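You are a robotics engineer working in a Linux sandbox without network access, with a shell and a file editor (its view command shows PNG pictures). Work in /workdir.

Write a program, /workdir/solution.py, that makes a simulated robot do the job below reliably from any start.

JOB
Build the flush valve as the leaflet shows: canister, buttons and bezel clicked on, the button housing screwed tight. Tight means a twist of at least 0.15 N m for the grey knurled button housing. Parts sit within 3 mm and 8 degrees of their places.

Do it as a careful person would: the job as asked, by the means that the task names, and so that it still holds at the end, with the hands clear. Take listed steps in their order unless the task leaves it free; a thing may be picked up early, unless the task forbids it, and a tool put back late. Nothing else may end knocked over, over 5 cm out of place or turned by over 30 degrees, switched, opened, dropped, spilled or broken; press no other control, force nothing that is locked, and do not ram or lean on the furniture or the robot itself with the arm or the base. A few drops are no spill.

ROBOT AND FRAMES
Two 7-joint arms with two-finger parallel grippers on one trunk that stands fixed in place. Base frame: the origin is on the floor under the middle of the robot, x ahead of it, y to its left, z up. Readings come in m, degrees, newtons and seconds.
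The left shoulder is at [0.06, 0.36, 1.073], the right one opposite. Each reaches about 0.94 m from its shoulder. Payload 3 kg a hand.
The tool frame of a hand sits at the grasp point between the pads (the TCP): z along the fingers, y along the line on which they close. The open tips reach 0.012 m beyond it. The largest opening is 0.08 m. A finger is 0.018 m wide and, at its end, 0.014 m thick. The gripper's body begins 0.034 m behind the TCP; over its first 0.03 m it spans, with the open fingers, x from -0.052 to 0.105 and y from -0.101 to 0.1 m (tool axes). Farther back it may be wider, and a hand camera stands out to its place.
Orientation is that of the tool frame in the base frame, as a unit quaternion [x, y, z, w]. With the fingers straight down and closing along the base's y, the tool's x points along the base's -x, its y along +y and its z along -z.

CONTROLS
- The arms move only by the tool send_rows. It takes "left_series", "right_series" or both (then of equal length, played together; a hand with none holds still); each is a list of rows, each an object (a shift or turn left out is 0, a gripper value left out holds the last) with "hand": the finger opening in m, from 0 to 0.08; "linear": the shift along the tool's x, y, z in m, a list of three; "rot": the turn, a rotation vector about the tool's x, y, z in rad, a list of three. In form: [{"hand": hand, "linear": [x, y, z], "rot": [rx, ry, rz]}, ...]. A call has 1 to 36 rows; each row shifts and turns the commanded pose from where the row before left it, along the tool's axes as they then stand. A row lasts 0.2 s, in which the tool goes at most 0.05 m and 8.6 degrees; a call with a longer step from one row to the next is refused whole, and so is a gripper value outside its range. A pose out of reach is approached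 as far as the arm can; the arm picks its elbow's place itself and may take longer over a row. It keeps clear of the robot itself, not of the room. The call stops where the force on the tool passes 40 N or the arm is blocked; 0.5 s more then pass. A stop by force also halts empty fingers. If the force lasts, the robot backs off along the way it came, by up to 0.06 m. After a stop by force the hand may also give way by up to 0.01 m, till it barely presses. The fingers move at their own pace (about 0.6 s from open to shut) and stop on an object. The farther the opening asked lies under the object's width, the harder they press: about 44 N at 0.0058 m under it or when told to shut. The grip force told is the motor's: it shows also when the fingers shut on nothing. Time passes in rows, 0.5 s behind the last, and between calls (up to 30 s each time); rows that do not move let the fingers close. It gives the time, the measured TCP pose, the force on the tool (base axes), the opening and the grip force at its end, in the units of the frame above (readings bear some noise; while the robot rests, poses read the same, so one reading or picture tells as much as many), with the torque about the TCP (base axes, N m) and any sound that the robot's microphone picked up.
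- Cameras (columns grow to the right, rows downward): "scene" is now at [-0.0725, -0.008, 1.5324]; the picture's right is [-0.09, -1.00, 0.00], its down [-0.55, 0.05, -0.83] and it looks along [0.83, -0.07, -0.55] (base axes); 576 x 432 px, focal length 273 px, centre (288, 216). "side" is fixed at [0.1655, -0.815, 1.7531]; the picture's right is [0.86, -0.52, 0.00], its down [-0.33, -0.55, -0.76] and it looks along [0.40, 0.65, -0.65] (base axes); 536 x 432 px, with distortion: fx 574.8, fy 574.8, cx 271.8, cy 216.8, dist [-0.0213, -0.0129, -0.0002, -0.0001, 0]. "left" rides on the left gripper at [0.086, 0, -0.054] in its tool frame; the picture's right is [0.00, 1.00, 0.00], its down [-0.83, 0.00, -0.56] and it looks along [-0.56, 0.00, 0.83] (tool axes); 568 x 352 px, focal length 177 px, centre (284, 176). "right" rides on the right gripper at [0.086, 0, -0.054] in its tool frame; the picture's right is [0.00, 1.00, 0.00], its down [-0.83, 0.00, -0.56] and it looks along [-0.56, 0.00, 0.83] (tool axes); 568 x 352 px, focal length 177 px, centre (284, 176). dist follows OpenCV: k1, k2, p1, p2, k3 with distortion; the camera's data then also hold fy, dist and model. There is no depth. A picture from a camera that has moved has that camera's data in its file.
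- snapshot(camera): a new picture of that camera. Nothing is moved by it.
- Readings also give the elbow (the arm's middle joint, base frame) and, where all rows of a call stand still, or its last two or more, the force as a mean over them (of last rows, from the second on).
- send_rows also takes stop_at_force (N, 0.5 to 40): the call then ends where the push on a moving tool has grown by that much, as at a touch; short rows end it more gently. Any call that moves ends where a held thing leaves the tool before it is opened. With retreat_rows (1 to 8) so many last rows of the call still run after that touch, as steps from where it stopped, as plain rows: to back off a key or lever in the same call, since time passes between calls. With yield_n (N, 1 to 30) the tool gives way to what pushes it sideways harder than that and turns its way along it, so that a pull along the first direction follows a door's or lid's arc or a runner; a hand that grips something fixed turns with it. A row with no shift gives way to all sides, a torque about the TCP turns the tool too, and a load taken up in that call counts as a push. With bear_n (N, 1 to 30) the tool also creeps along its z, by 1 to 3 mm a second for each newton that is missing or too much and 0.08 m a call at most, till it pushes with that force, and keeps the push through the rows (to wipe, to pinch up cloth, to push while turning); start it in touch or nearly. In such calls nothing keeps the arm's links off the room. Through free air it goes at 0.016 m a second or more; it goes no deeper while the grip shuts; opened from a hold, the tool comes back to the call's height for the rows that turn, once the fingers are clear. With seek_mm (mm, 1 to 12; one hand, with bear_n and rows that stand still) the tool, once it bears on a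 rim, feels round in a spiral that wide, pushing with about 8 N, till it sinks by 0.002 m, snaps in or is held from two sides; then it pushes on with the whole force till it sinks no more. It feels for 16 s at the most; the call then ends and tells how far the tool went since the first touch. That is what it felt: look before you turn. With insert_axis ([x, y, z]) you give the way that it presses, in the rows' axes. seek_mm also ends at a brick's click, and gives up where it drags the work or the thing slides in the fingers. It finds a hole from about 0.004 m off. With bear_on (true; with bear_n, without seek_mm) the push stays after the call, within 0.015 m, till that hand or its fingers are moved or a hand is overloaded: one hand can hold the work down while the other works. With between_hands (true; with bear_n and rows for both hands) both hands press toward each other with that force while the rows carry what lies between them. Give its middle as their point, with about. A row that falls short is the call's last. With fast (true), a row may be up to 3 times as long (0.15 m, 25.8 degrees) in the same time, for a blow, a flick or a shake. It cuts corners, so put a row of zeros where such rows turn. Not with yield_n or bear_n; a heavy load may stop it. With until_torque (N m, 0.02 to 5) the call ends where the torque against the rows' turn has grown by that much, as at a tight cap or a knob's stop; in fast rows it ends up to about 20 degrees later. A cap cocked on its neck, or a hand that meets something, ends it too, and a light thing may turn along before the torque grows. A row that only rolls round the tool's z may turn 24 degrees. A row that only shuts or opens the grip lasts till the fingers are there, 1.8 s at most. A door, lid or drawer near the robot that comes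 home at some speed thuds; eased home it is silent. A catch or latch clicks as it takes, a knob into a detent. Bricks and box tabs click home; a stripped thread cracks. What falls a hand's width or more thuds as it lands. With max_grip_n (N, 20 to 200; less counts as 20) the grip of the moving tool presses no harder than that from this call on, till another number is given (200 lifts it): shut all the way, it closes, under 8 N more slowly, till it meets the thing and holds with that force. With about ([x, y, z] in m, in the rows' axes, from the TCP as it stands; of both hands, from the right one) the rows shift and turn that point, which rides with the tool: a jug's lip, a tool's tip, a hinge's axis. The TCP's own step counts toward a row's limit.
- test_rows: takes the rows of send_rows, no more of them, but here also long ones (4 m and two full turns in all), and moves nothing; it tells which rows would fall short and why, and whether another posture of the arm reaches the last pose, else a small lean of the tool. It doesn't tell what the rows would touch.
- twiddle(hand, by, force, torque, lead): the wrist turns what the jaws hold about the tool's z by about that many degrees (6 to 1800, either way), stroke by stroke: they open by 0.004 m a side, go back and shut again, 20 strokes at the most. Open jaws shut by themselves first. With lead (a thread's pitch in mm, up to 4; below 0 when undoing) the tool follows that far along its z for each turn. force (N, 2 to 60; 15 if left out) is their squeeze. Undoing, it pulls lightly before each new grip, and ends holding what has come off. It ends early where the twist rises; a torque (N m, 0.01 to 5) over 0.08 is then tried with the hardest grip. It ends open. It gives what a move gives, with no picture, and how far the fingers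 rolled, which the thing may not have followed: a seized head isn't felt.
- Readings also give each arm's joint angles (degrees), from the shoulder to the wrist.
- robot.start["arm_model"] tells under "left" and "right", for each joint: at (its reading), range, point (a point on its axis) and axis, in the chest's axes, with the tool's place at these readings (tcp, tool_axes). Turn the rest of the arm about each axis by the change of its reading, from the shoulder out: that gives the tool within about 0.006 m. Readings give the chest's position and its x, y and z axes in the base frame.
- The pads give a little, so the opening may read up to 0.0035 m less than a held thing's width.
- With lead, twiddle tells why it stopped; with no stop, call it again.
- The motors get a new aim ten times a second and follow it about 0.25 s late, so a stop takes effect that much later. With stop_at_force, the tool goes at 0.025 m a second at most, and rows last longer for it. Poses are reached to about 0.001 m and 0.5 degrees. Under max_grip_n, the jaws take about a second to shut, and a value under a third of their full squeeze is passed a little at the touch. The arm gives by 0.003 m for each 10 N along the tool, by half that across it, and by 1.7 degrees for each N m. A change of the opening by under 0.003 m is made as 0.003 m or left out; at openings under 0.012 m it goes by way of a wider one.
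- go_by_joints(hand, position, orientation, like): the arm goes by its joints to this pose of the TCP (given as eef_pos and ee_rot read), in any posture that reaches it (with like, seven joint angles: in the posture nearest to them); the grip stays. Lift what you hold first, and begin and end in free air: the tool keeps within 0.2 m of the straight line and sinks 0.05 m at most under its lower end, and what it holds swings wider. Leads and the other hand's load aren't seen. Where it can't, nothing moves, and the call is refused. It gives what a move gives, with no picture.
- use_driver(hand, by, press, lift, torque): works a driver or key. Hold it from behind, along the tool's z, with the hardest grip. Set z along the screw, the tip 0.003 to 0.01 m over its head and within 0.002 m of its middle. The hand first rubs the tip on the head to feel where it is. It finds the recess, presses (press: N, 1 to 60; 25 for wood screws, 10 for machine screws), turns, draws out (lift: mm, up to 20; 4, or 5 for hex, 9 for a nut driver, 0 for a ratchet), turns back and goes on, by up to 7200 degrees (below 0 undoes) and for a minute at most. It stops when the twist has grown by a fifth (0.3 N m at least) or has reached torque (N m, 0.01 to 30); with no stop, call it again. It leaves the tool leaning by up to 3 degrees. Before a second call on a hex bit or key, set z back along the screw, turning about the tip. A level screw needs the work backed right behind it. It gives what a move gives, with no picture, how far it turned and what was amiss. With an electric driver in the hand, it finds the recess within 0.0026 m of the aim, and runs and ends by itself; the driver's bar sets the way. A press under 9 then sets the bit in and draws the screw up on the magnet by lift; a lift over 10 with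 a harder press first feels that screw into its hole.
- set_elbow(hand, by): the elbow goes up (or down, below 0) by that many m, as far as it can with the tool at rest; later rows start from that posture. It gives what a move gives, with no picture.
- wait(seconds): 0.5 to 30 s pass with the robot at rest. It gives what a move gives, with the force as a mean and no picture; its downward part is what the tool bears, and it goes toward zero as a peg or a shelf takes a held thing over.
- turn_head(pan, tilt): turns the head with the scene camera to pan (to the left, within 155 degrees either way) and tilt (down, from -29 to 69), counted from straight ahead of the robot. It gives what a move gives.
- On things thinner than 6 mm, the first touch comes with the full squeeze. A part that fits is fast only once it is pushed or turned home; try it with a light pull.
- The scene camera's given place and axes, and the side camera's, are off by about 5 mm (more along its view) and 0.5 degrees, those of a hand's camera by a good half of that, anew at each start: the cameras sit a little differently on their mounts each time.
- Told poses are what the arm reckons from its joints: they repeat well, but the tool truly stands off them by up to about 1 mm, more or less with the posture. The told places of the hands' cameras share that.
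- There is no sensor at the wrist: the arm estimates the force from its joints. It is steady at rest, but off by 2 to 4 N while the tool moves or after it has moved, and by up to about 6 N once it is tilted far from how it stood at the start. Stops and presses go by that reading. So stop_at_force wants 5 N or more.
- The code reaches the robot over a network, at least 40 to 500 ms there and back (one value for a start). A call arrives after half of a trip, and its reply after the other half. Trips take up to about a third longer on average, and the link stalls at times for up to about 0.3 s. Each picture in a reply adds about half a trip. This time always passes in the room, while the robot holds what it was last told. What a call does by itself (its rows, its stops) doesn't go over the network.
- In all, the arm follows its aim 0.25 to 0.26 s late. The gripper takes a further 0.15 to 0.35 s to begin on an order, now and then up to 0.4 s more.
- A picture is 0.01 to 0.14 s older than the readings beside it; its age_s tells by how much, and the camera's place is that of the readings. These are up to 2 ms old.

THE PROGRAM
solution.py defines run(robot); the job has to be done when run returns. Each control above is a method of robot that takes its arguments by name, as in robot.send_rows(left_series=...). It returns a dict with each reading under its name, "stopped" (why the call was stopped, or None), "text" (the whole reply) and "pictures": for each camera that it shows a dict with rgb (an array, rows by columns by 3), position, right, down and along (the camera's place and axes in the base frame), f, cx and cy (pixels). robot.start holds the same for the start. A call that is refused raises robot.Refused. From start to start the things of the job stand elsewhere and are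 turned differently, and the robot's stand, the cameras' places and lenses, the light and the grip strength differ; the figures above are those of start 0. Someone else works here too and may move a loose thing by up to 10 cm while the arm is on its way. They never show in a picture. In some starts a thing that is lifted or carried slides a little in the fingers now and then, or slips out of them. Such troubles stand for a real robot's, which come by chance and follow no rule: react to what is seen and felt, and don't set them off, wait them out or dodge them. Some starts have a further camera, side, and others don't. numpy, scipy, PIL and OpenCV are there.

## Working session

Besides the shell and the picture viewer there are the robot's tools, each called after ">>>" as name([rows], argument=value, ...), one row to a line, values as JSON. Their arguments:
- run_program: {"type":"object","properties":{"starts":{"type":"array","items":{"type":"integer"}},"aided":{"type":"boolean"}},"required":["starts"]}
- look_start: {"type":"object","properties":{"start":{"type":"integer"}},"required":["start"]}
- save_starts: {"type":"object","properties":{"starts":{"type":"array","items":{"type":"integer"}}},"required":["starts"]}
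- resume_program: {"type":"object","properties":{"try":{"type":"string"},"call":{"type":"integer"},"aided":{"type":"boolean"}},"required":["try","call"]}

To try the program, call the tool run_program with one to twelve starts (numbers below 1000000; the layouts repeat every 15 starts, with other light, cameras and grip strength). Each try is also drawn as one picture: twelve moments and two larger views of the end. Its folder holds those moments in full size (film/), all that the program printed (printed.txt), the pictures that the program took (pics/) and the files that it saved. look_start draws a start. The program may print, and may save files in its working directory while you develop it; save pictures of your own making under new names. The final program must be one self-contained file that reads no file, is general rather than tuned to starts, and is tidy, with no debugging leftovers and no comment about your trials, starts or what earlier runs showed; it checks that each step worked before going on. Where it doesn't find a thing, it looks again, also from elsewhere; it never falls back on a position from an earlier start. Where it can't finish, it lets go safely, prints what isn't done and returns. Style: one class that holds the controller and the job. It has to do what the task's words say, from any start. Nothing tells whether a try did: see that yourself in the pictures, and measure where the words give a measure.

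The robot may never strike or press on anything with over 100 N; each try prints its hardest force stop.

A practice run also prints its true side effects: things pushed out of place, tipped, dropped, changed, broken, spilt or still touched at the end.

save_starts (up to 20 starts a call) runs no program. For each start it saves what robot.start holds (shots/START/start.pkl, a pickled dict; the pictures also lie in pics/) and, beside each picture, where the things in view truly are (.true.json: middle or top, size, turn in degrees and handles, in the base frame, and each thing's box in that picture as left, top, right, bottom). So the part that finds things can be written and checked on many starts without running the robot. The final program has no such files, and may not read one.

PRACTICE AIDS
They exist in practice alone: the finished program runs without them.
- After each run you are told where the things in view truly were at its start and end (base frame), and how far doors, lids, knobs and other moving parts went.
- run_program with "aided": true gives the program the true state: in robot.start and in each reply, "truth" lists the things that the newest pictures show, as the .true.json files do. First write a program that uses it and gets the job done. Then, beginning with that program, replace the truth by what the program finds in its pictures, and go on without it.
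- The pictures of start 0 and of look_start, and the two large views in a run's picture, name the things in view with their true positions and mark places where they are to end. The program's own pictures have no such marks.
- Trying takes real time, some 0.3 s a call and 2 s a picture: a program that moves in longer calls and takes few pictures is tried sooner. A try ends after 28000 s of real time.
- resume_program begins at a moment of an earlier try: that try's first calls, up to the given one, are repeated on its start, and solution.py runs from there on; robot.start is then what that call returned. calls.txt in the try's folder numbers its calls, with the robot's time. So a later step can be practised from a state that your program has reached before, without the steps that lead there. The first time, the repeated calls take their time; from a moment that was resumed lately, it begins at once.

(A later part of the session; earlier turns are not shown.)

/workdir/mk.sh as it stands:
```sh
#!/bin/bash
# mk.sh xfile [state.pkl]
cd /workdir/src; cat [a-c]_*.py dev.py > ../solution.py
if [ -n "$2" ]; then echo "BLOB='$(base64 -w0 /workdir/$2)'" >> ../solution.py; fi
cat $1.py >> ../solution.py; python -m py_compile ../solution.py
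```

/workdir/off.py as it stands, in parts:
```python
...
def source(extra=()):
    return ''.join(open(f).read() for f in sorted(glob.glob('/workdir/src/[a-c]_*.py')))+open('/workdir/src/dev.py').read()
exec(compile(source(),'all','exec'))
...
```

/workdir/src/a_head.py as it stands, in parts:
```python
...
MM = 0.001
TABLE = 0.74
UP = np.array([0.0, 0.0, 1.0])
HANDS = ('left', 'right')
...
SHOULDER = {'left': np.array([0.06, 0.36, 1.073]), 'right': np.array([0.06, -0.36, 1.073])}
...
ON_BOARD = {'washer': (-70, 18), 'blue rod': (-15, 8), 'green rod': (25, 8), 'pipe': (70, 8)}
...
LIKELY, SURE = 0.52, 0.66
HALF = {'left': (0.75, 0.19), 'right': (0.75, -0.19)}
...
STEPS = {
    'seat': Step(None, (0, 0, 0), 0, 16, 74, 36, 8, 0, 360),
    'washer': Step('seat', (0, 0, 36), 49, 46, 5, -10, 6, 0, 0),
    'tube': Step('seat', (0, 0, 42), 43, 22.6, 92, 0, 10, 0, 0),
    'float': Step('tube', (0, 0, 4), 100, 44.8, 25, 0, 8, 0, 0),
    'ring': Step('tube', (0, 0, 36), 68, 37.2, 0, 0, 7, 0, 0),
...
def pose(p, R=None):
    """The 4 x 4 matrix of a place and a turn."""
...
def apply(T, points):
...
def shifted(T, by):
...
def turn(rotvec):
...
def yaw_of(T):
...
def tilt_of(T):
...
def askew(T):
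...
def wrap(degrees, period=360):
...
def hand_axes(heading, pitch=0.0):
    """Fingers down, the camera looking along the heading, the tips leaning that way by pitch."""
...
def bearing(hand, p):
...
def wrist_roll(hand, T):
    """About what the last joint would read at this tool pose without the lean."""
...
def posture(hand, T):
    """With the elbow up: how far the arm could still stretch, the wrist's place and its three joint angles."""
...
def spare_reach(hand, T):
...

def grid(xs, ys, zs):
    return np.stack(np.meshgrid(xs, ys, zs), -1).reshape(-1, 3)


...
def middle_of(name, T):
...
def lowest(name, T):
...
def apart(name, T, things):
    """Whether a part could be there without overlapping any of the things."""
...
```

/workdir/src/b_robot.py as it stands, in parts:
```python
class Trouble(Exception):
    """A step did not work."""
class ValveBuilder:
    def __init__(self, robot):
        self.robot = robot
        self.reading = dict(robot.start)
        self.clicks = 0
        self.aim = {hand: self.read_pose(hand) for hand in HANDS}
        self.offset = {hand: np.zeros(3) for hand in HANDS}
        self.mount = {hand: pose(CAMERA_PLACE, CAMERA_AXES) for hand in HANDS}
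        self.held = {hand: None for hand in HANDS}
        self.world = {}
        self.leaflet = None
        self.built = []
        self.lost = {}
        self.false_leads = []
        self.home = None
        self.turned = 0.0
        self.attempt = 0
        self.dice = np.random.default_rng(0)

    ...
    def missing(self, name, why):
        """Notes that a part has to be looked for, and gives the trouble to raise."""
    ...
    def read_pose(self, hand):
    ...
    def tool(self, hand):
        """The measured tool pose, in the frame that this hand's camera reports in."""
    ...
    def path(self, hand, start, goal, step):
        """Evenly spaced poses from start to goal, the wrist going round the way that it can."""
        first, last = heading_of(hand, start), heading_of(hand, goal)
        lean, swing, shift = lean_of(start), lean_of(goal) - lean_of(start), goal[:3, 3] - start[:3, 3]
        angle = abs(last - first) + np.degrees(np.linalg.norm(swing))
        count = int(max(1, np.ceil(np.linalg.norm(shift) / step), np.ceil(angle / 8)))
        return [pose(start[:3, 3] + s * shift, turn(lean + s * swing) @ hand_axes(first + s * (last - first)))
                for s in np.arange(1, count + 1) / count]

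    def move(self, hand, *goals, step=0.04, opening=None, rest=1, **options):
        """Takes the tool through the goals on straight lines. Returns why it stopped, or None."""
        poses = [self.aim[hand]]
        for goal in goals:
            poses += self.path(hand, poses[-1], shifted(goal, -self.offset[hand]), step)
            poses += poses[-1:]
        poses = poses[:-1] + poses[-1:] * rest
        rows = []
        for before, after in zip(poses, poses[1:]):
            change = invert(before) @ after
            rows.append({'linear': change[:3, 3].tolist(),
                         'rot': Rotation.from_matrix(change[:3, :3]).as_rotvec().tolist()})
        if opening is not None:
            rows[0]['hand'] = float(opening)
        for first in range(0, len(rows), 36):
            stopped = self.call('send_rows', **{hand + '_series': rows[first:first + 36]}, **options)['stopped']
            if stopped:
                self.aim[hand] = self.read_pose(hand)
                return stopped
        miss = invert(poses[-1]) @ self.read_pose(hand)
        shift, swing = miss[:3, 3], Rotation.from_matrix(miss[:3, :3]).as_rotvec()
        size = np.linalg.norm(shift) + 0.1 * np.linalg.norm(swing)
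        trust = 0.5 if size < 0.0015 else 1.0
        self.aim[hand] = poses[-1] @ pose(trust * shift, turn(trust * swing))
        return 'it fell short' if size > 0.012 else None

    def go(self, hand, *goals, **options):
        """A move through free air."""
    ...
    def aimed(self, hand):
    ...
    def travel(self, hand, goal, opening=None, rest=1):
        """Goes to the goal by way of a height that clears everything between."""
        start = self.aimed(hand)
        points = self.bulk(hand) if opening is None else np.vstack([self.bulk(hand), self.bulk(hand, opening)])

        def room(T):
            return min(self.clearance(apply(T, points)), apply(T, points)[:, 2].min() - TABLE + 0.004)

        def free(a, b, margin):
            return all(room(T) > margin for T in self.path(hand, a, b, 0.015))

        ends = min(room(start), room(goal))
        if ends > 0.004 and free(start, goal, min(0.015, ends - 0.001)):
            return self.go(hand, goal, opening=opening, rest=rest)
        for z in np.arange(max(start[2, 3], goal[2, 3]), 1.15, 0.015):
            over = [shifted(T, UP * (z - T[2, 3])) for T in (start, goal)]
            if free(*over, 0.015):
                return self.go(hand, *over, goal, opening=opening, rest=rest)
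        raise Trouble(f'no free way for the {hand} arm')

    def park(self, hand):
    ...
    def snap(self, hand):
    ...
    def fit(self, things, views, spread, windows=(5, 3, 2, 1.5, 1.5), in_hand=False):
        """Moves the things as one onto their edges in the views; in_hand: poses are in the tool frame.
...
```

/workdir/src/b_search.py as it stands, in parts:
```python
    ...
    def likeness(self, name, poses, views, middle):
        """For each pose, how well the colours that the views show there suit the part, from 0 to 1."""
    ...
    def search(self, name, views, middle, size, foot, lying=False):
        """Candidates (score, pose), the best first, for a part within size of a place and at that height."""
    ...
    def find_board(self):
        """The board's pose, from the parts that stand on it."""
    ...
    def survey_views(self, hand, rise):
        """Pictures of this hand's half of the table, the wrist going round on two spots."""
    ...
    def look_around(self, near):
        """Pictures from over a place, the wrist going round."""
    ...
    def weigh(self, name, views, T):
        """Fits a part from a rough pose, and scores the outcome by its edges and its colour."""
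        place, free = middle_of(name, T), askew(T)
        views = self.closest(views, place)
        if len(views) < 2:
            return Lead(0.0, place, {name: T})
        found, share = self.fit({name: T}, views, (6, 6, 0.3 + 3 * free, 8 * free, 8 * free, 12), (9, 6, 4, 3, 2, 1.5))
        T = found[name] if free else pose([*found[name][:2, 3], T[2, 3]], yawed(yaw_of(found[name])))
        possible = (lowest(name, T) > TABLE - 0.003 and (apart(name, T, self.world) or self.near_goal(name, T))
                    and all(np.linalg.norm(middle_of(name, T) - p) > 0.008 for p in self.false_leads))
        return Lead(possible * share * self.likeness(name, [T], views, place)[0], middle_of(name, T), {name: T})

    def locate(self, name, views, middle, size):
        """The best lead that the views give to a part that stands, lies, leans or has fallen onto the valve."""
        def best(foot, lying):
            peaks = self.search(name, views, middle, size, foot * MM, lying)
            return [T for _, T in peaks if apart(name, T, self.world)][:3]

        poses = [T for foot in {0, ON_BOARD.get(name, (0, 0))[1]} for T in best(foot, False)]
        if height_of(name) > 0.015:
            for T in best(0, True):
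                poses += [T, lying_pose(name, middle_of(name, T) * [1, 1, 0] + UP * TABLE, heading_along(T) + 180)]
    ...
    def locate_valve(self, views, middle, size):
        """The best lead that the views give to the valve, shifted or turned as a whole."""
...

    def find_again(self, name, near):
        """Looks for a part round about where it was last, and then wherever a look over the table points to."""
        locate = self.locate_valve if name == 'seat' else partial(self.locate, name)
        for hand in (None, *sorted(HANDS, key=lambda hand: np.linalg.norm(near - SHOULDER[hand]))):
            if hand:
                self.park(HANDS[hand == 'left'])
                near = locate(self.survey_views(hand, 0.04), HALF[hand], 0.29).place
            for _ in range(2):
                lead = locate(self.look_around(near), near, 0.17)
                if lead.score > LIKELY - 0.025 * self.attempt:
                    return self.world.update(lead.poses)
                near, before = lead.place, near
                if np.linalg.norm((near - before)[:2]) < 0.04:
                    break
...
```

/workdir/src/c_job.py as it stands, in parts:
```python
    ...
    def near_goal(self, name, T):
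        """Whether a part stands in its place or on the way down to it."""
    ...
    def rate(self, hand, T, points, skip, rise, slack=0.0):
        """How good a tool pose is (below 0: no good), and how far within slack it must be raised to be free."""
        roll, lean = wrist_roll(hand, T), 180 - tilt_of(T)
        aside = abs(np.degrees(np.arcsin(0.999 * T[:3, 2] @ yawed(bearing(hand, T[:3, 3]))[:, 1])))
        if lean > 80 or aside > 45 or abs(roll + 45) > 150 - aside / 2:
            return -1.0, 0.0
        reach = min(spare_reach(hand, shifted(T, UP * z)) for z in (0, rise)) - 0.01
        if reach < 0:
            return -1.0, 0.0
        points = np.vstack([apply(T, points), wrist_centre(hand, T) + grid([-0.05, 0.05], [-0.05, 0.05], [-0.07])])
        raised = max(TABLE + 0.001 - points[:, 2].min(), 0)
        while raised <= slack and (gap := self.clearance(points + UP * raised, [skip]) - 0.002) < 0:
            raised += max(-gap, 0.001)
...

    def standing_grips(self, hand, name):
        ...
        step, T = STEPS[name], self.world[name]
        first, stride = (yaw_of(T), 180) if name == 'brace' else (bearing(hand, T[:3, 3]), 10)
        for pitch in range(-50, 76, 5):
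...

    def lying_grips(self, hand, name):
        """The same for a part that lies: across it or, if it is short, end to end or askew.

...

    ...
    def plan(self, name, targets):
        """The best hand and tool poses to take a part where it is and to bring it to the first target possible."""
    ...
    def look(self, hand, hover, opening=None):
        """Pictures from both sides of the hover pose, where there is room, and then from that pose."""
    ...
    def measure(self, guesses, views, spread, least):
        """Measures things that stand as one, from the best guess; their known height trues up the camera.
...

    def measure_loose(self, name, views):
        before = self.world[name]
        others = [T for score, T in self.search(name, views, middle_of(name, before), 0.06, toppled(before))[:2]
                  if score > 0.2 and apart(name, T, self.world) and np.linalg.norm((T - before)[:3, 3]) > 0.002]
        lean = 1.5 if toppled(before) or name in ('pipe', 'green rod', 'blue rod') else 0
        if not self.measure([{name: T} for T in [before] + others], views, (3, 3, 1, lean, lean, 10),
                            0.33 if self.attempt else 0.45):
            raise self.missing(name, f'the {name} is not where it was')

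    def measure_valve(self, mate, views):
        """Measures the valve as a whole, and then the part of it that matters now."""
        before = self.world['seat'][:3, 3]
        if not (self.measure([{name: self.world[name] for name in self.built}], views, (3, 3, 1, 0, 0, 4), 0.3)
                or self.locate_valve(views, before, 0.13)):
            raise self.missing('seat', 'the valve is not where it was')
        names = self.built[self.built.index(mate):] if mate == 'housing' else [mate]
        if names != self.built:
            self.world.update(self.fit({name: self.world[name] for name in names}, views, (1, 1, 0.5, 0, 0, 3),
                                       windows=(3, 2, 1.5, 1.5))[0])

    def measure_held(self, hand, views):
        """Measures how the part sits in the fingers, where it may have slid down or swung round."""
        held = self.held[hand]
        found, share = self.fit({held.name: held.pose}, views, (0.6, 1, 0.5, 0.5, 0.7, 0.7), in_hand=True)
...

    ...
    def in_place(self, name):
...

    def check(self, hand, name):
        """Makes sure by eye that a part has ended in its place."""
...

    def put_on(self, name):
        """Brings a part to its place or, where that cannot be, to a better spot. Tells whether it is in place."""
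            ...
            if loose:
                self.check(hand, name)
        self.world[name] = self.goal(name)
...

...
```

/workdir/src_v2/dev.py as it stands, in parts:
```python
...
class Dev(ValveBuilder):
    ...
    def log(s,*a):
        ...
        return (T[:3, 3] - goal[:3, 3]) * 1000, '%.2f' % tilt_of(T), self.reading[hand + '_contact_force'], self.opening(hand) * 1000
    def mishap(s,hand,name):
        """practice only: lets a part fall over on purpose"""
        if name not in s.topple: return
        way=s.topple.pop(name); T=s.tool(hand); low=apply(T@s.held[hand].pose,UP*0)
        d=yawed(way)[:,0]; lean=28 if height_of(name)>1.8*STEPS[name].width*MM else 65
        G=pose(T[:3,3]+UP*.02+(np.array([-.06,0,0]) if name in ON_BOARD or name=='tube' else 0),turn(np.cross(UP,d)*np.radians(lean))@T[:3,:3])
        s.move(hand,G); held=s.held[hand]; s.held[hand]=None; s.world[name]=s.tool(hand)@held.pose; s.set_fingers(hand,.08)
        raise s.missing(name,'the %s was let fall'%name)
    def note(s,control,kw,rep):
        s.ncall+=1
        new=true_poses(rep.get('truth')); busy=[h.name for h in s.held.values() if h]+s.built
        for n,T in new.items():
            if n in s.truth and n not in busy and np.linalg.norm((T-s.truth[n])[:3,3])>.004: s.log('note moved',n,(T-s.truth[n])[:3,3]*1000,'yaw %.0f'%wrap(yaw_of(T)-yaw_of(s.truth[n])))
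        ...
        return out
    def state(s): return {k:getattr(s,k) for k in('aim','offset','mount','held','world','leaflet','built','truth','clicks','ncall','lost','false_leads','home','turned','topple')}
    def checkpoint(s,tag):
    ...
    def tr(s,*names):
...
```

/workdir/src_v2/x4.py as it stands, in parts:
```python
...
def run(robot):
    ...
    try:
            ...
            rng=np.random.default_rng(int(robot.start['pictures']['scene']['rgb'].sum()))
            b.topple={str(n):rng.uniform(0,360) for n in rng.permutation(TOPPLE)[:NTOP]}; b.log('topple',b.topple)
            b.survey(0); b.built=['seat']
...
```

View /tmp/a.png

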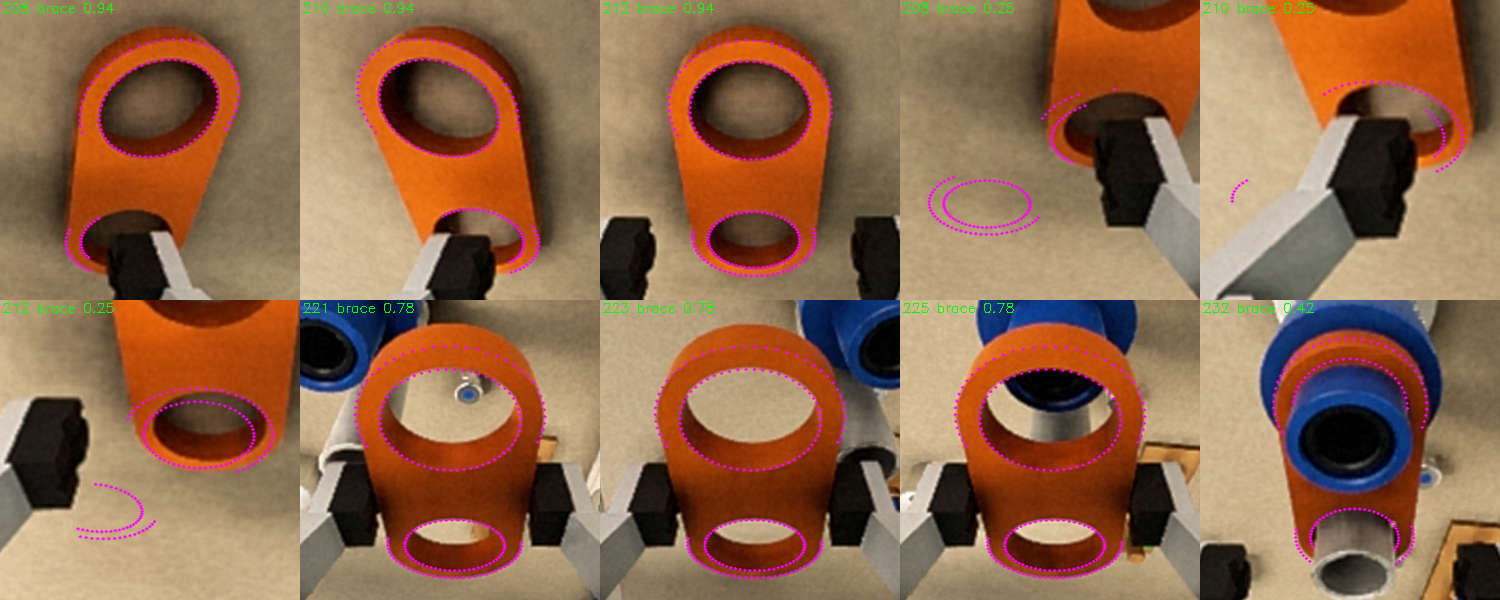

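```bash
cd /workdir && python - <<'EOF'
p='src/a_head.py'; s=open(p).read()
s=s.replace('''def grid(xs''','''def within_reach(hand, T):
    """The pose, drawn toward the shoulder if the arm would be stretched out there."""
    arm = posture(hand, T)
    inward = (SHOULDER[hand] - arm.wrist) * [1, 1, 0]
    return shifted(T, inward / np.linalg.norm(inward) * max(0.005 - arm.spare, 0))


def grid(xs''')
open(p,'w').write(s)

p='src/b_robot.py'; s=open(p).read()
s=s.replace("        self.false_leads = []\n","")
s=s.replace('''        return [pose(start[:3, 3] + s * shift, turn(lean + s * swing) @ hand_axes(first + s * (last - first)))
                for s in np.arange(1, count + 1) / count]
''','''        return [pose(start[:3, 3] + s * shift, turn(lean + s * swing) @ hand_axes(first + s * (last - first)))
                for s in np.arange(1, count + 1) / count]
''')
s=s.replace('''        rows = []
        for before, after in zip(poses, poses[1:]):''','''        poses[1:] = [within_reach(hand, T) for T in poses[1:]]
        rows = []
        for before, after in zip(poses, poses[1:]):''')
s=s.replace('''        ends = min(room(start), room(goal))
        if ends > 0.004 and free(start, goal, min(0.015, ends - 0.001)):
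            return self.go(hand, goal, opening=opening, rest=rest)''','''        ends, step = min(room(start), room(goal)), 0.02 if self.held[hand] else 0.04
        if ends > 0.004 and free(start, goal, min(0.015, ends - 0.001)):
            return self.go(hand, goal, step=step, opening=opening, rest=rest)''')
s=s.replace("return self.go(hand, *over, goal, opening=opening, rest=rest)","return self.go(hand, *over, goal, step=step, opening=opening, rest=rest)")
open(p,'w').write(s)

p='src/b_search.py'; s=open(p).read()
s=s.replace('''        possible = (lowest(name, T) > TABLE - 0.003 and (apart(name, T, self.world) or self.near_goal(name, T))
                    and all(np.linalg.norm(middle_of(name, T) - p) > 0.008 for p in self.false_leads))
''','''        possible = lowest(name, T) > TABLE - 0.003 and (apart(name, T, self.world) or self.near_goal(name, T))
''')
a=s.index("    def find_again(")
s=s[:a]+'''    def review(self, name, near):
        """Looks round a place for a part, and for its neighbours that have gone too. Returns the lead to the part."""
        views = self.look_around(near)
        gone = {other: T for other, T in self.world.items() if other in STEPS and other not in self.built
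                and np.linalg.norm((T[:3, 3] - near)[:2]) < 0.14 and self.weigh(other, views, T).score < 0.35}
        for other in gone:
            del self.world[other]
        for other, T in gone.items():
            lead = self.locate(other, views, T[:3, 3], 0.12)
            self.log('note neighbour', other, '%.2f' % lead.score, lead.place * 1000)
            self.world.update(lead.poses if lead.score > LIKELY else {other: T})
        if set(gone) & set(ON_BOARD):
            self.find_board()
        return self.locate(name, views, near, 0.17)

    def find_again(self, name, near):
        """Looks for a part round about where it was last, and then wherever a look over the table points to."""
        for hand in (None, *sorted(HANDS, key=lambda hand: np.linalg.norm(near - SHOULDER[hand]))):
            if hand:
                self.park(HANDS[hand == 'left'])
                near = self.locate(name, self.survey_views(hand, 0.04), HALF[hand], 0.29).place
            for _ in range(2):
                lead = self.review(name, near)
                if lead.score > LIKELY - 0.025 * self.attempt:
                    return self.world.update(lead.poses)
                near, before = lead.place, near
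                if np.linalg.norm((near - before)[:2]) < 0.04:
                    break
        raise Trouble(f'the {name} is not to be found')
'''
s=s.replace('''            return [T for _, T in peaks if apart(name, T, self.world)][:3]

''','''            return [T for _, T in peaks if apart(name, T, self.world)][:3]

        if name in self.built:
            return self.locate_valve(views, middle, size)
''')
open(p,'w').write(s)

p='src/c_job.py'; s=open(p).read()
a=s.index("        roll, lean = wrist_roll(hand, T), 180 - tilt_of(T)"); b=s.index("        raised = max(TABLE")
s=s[:a]+'''        roll, lean = wrist_roll(hand, T), 180 - tilt_of(T)
        if lean > 80 or abs(roll + 45) > 150 or (arm := posture(hand, T)).spare < 0.01:
            return -1.0, 0.0
        reach = min(arm.spare, spare_reach(hand, shifted(T, UP * rise))) - 0.01
        if reach < 0 or (arm.bend > 20 and (arm.twist > 95 or abs(roll + wrap(arm.roll - roll) + 45) > 150)):
            return -1.0, 0.0
        aside = np.degrees(np.arcsin(np.prod(np.sin(np.radians([arm.twist, arm.bend])))))
        points = np.vstack([apply(T, points), arm.wrist + grid([-0.05, 0.05], [-0.05, 0.05], [-0.07])])
'''+s[b:]
a=s.index("        first, stride = (yaw_of(T), 180)"); b=s.index("    def lying_grips")
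s=s[:a]+'''        first, stride = (0, 180) if name == 'brace' else (bearing(hand, T[:3, 3]) - yaw_of(T), 10)
        for pitch in range(-50, 76, 5):
            tips = 0.012 * np.cos(np.radians(pitch)) + 0.009 * abs(np.sin(np.radians(pitch)))
            height = max(step.grip * MM, step.floor * MM + tips + 0.0025, TABLE - T[2, 3] + tips + 0.0015)
            yield step.width * MM, [T @ pose(UP * height, hand_axes(first + by, pitch)) for by in range(0, 360, stride)]

'''+s[b:]
a=s.index("    def measure_loose("); b=s.index("    def measure_held(")
s=s[:a]+'''    def measure_loose(self, name, views):
        before = self.world[name]
        peaks = [] if askew(before) else self.search(name, views, before[:3, 3], 0.06, before[2, 3] - TABLE)[:2]
        others = [T for score, T in peaks
                  if score > 0.2 and apart(name, T, self.world) and np.linalg.norm((T - before)[:3, 3]) > 0.002]
        lean = 1.5 if askew(before) or name in ('pipe', 'green rod', 'blue rod') else 0
        if not self.measure([{name: T} for T in [before] + others], views, (3, 3, 1, lean, lean, 10),
                            max(0.48 - 0.04 * self.attempt, 0.36)):
            raise self.missing(name, f'the {name} is not where it was')

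    def measure_valve(self, mate, views):
        """Measures the valve as a whole, and then the part of it that matters now."""
        valve = {name: self.world[name] for name in self.built}
        if not self.measure([valve], views, (3, 3, 1, 0, 0, 4), 0.42):
            lead = self.locate_valve(views, valve['seat'][:3, 3], 0.13)
            if not self.measure([lead.poses], views, (3, 3, 1, 0, 0, 4), max(0.42 - 0.04 * self.attempt, 0.3)):
                raise self.missing('seat', 'the valve is not where it was')
        names = self.built[self.built.index(mate):] if mate == 'housing' else [mate]
        if names != self.built:
            self.world.update(self.fit({name: self.world[name] for name in names}, views, (1, 1, 0.5, 0, 0, 3),
                                       windows=(3, 2, 1.5, 1.5))[0])

'''+s[b:]
a=s.index("    def check(self"); b=s.index("    def put_on(")
s=s[:a]+'''    def check(self, hand, name, drop):
        """Makes sure by eye that a part has come down to its place from where it was let go."""
        goal = self.goal(name)
        for rise in (0, 0.02):
            views = self.look(hand, shifted(self.aimed(hand), UP * rise)) if rise else [self.snap(hand)]
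            found, share = max((self.fit({name: shifted(goal, UP * z)}, views, (1, 1, 1.5, 2, 2, 3))
                                for z in np.arange(0, drop + 0.001, 0.007)), key=lambda outcome: outcome[1])
            self.world.update(found)
            self.tr(name)
            if share > 0.42 and self.in_place(name) and self.likeness(name, [found[name]], views, goal[:3, 3])[0] > 0.25:
                return
        raise self.missing(name, f'the {name} has not ended in its place')

'''+s[b:]
s=s.replace("self.check(hand, name)","self.check(hand, name, plan.drop)")
open(p,'w').write(s)
p='src/dev.py'; s=open(p).read()
s=s.replace("'false_leads',","")
a=s.index("    def mishap("); b=s.index("    def note(")
s=s[:a]+'''    def mishap(s,hand,name):
        """practice only: has the fingers open during the next carry"""
        if name in s.topple: s.drop_at=s.topple.pop(name)
    def call(s,control,**kw):
        key=next((k for k in kw if k.endswith('_series')),None)
        if key and getattr(s,'drop_at',None) is not None:
            hand=key[:-7]; rows=kw[key]; k=int(s.drop_at*len(rows)); s.drop_at=None; held=s.held[hand]
            rows=[dict(r) for r in rows[:k+4]]; rows[max(k-1,0)]['hand']=min(held.width+.02,.08); s.held[hand]=None
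            super().call(control,**{key:rows}); s.aim[hand]=s.read_pose(hand); s.world[held.name]=s.tool(hand)@held.pose
            raise s.missing(held.name,'the %s was let fall'%held.name)
        return super().call(control,**kw)
'''+s[b:]
open(p,'w').write(s)
p='src/x4.py'; s=open(p).read()
s=s.replace("rng.uniform(0,360)","rng.uniform(0,.7)").replace("NTOP=5","NTOP=0")
open(p,'w').write(s)
EOF
grep -n "wrist_centre\|false_leads\|by_colour" src/[a-d]*.py o2.py o7.py; cat o2.py | head -30; time python o2.py 2>&1 | tail -20 | cut -c1-200
```

```text
from off import *
LEAF=pickle.load(open('leaflets.pkl','rb'))
def layout(s):
    th={}
    for f in glob.glob(f'shots/{s}/pics/*.true.json'):
        for t in json.load(open(f))['things']: th[t['name']]=t
    w=true_poses(th.values())
    if 'board' not in w: w['board']=pose((w['washer'][:3,3]+w['pipe'][:3,3])/2*[1,1,0]+UP*TABLE,w['pipe'][:3,:3])
    return w
def leaflet(s):
    if s in LEAF:
        t=LEAF[s]; R=yawed(t['yaw']+90); return pose(np.array([*t['centre'][:2],TABLE])-R[:,0]*.0945,R)
    f=glob.glob('runs/019_start%d/state_44.pkl'%(120+s))
    return pickle.load(open(f[0],'rb'))['leaflet'] if f else None
def desc(p): return 'w%d '%(p.width*1000)+'%s p%d>%d %d>%d d%d %.1f%s'%(p.hand[0],round(180-tilt_of(p.pick)),round(180-tilt_of(p.place)),round(wrist_roll(p.hand,p.pick)),round(wrist_roll(p.hand,p.place)),round(p.drop*1000),p.score,'' if p.final else ' LIE' if toppled(p.goal) else ' STAND')
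def fresh(s):
    b=builder(); b.world=layout(s); b.leaflet=leaflet(s); b.built=['seat']
    b.log=lambda *a:None; b.grasp=lambda *a:None; b.go=lambda *a,**k:None; b.set_down=lambda p:b.world.update(seat=p.goal)
    return b
if __name__=='__main__':
  for s in range(15):
    b=fresh(s); out=[]
    t=time.time(); b.draw_seat_near()
    for n in list(STEPS)[1:]:
        try:
            p=b.plan(n,[b.on_valve(n)]+b.on_table(n)); out.append(n[:3]+':'+desc(p))
        except Trouble as e: out.append('**'+n+' FAIL**')
        b.world[n]=b.goal(n); b.built.append(n)
        if n=='housing': b.world[n]=b.world[n]@pose([0,0,-0.006],yawed(-THREAD_TURN))
    print(s,'%.1fs'%(time.time()-t),' | '.join(out))
0 23.8s was:w46 r p0>0 -10>3 d12 7.8 | tub:w22 l p25>25 0>3 d0 9.4 | flo:w44 l p0>0 0>-5 d43 8.1 | rin:w37 l p0>0 0>1 d22 8.6 | can:w33 l p0>0 0>-2 d0 9.4 | pip:w30 r p0>0 0>-28 d0 10.0 | bra:w45 l p0
1 21.3s was:w46 r p5>5 -10>32 d12 7.6 | tub:w22 l p50>50 -10>1 d0 8.0 | flo:w44 l p5>5 -10>4 d43 8.0 | rin:w37 l p5>5 0>5 d21 8.5 | can:w33 l p5>5 0>2 d0 9.3 | pip:w30 r p0>0 0>78 d0 9.5 | bra:w45 l p
2 19.6s was:w46 r p20>20 -20>-9 d9 7.2 | tub:w22 l p5>5 0>2 d0 9.9 | flo:w44 l p0>0 0>-4 d43 8.1 | rin:w37 l p0>0 -10>0 d22 8.6 | can:w33 l p45>45 0>1 d0 8.4 | pip:w30 r p10>10 0>-73 d0 9.5 | bra:w45 
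3 17.8s was:w46 r p15>15 -10>-19 d9 6.8 | tub:w22 l p15>15 0>5 d0 9.7 | flo:w44 l p0>0 10>-3 d43 8.1 | rin:w37 l p0>0 0>-4 d22 8.6 | can:w33 l p10>10 0>-2 d0 9.3 | pip:w30 r p10>10 0>-73 d0 9.4 | bra:
4 20.1s was:w46 r p15>15 10>5 d9 7.4 | tub:w22 l p20>20 0>-3 d0 9.6 | flo:w44 l p0>0 10>28 d44 8.1 | rin:w37 l p0>0 0>-3 d22 8.6 | can:w33 l p5>5 0>3 d0 9.4 | pip:w30 r p10>10 0>-49 d0 9.5 | bra:w45 l
5 24.1s was:w46 r p20>20 0>3 d9 7.4 | tub:w22 l p15>15 0>-3 d0 9.7 | flo:w44 l p0>0 0>-1 d43 8.1 | rin:w37 l p0>0 -20>1 d22 8.5 | can:w33 l p45>45 0>-1 d0 7.8 | pip:w30 r p0>0 0>-30 d0 10.0 | bra:w45 
6 20.2s was:w46 r p15>15 0>0 d9 7.5 | tub:w22 l p25>25 30>2 d0 9.2 | flo:w44 l p0>0 10>-1 d43 8.0 | rin:w37 l p0>0 0>4 d22 8.6 | can:w33 l p20>20 0>-3 d0 9.0 | pip:w30 r p0>0 0>-43 d0 10.0 | bra:w45 l
7 23.2s was:w46 r p10>10 0>-2 d10 7.6 | tub:w22 l p40>40 10>-2 d0 9.1 | flo:w44 l p5>5 0>-4 d43 8.0 | rin:w37 r p5>5 0>7 d22 8.5 | can:w33 l p45>45 0>0 d0 8.4 | pip:w30 r p0>0 0>-56 d0 9.9 | bra:w45 l
8 23.3s was:w46 r p20>20 10>-2 d9 7.3 | tub:w22 l p10>10 0>-5 d0 9.7 | flo:w44 l p5>5 -10>-1 d43 8.0 | rin:w37 l p5>5 0>0 d21 8.5 | can:w33 l p10>10 0>3 d0 9.2 | pip:w30 r p10>10 0>-66 d0 9.5 | bra:w4
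9 22.1s was:w46 r p15>15 10>-4 d9 7.4 | tub:w22 l p15>15 10>2 d0 9.6 | flo:w44 l p0>0 40>0 d43 8.1 | rin:w37 l p0>0 0>3 d22 8.6 | can:w33 l p5>5 0>-1 d0 9.4 | pip:w30 r p30>30 0>-27 d0 9.1 | bra:w45 l
10 26.2s was:w46 r p5>5 -20>34 d12 7.5 | tub:w22 l p5>5 -30>2 d0 9.7 | flo:w44 l p5>5 20>4 d43 8.0 | rin:w37 l p5>5 0>0 d21 8.5 | can:w33 l p10>10 0>-2 d0 9.3 | pip:w30 r p5>5 0>60 d0 9.1 | bra:w45 l 
11 27.0s was:w46 r p5>5 -20>-7 d12 7.6 | tub:w22 l p20>20 -10>-5 d0 9.5 | flo:w44 l p0>0 0>5 d43 8.1 | rin:w37 l p0>0 -40>4 d22 8.5 | can:w33 l p0>0 0>-3 d0 9.4 | pip:w30 r p0>0 0>-70 d0 9.9 | bra:w45
12 20.1s was:w46 r p0>0 20>3 d12 7.7 | tub:w22 l p20>20 0>4 d0 9.6 | flo:w44 l p0>0 0>3 d43 8.1 | rin:w37 l p0>0 0>1 d22 8.6 | can:w33 l p45>45 0>0 d0 8.3 | pip:w30 r p10>10 0>-29 d0 9.7 | bra:w45 l p
13 22.5s was:w46 r p0>0 10>-33 d12 7.8 | tub:w22 l p0>0 90>-3 d0 9.7 | flo:w44 l p0>0 -60>1 d43 8.1 | rin:w37 l p0>0 -30>5 d22 8.5 | can:w33 l p0>0 0>-2 d0 9.5 | pip:w30 r p5>5 0>-97 d0 9.5 | bra:w45 
14 23.7s was:w46 r p0>0 20>1 d12 7.8 | tub:w22 l p35>35 -10>-4 d0 8.9 | flo:w44 l p5>5 30>0 d43 7.7 | rin:w37 l p0>0 -30>-3 d22 8.5 | can:w33 l p10>10 0>4 d0 9.2 | pip:w30 r p5>5 0>-52 d0 9.7 | bra:w4
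real	5m35.344s
user	5m35.320s
sys	0m0.061s
```

```bash
cd /workdir && ./mk.sh x4 && grep -n "NTOP=" solution.py
```

```text
1474:TOPPLE=['tube','tube','canister','pipe','green rod','blue rod','small button','large button','float','bezel','housing']; NTOP=0
```

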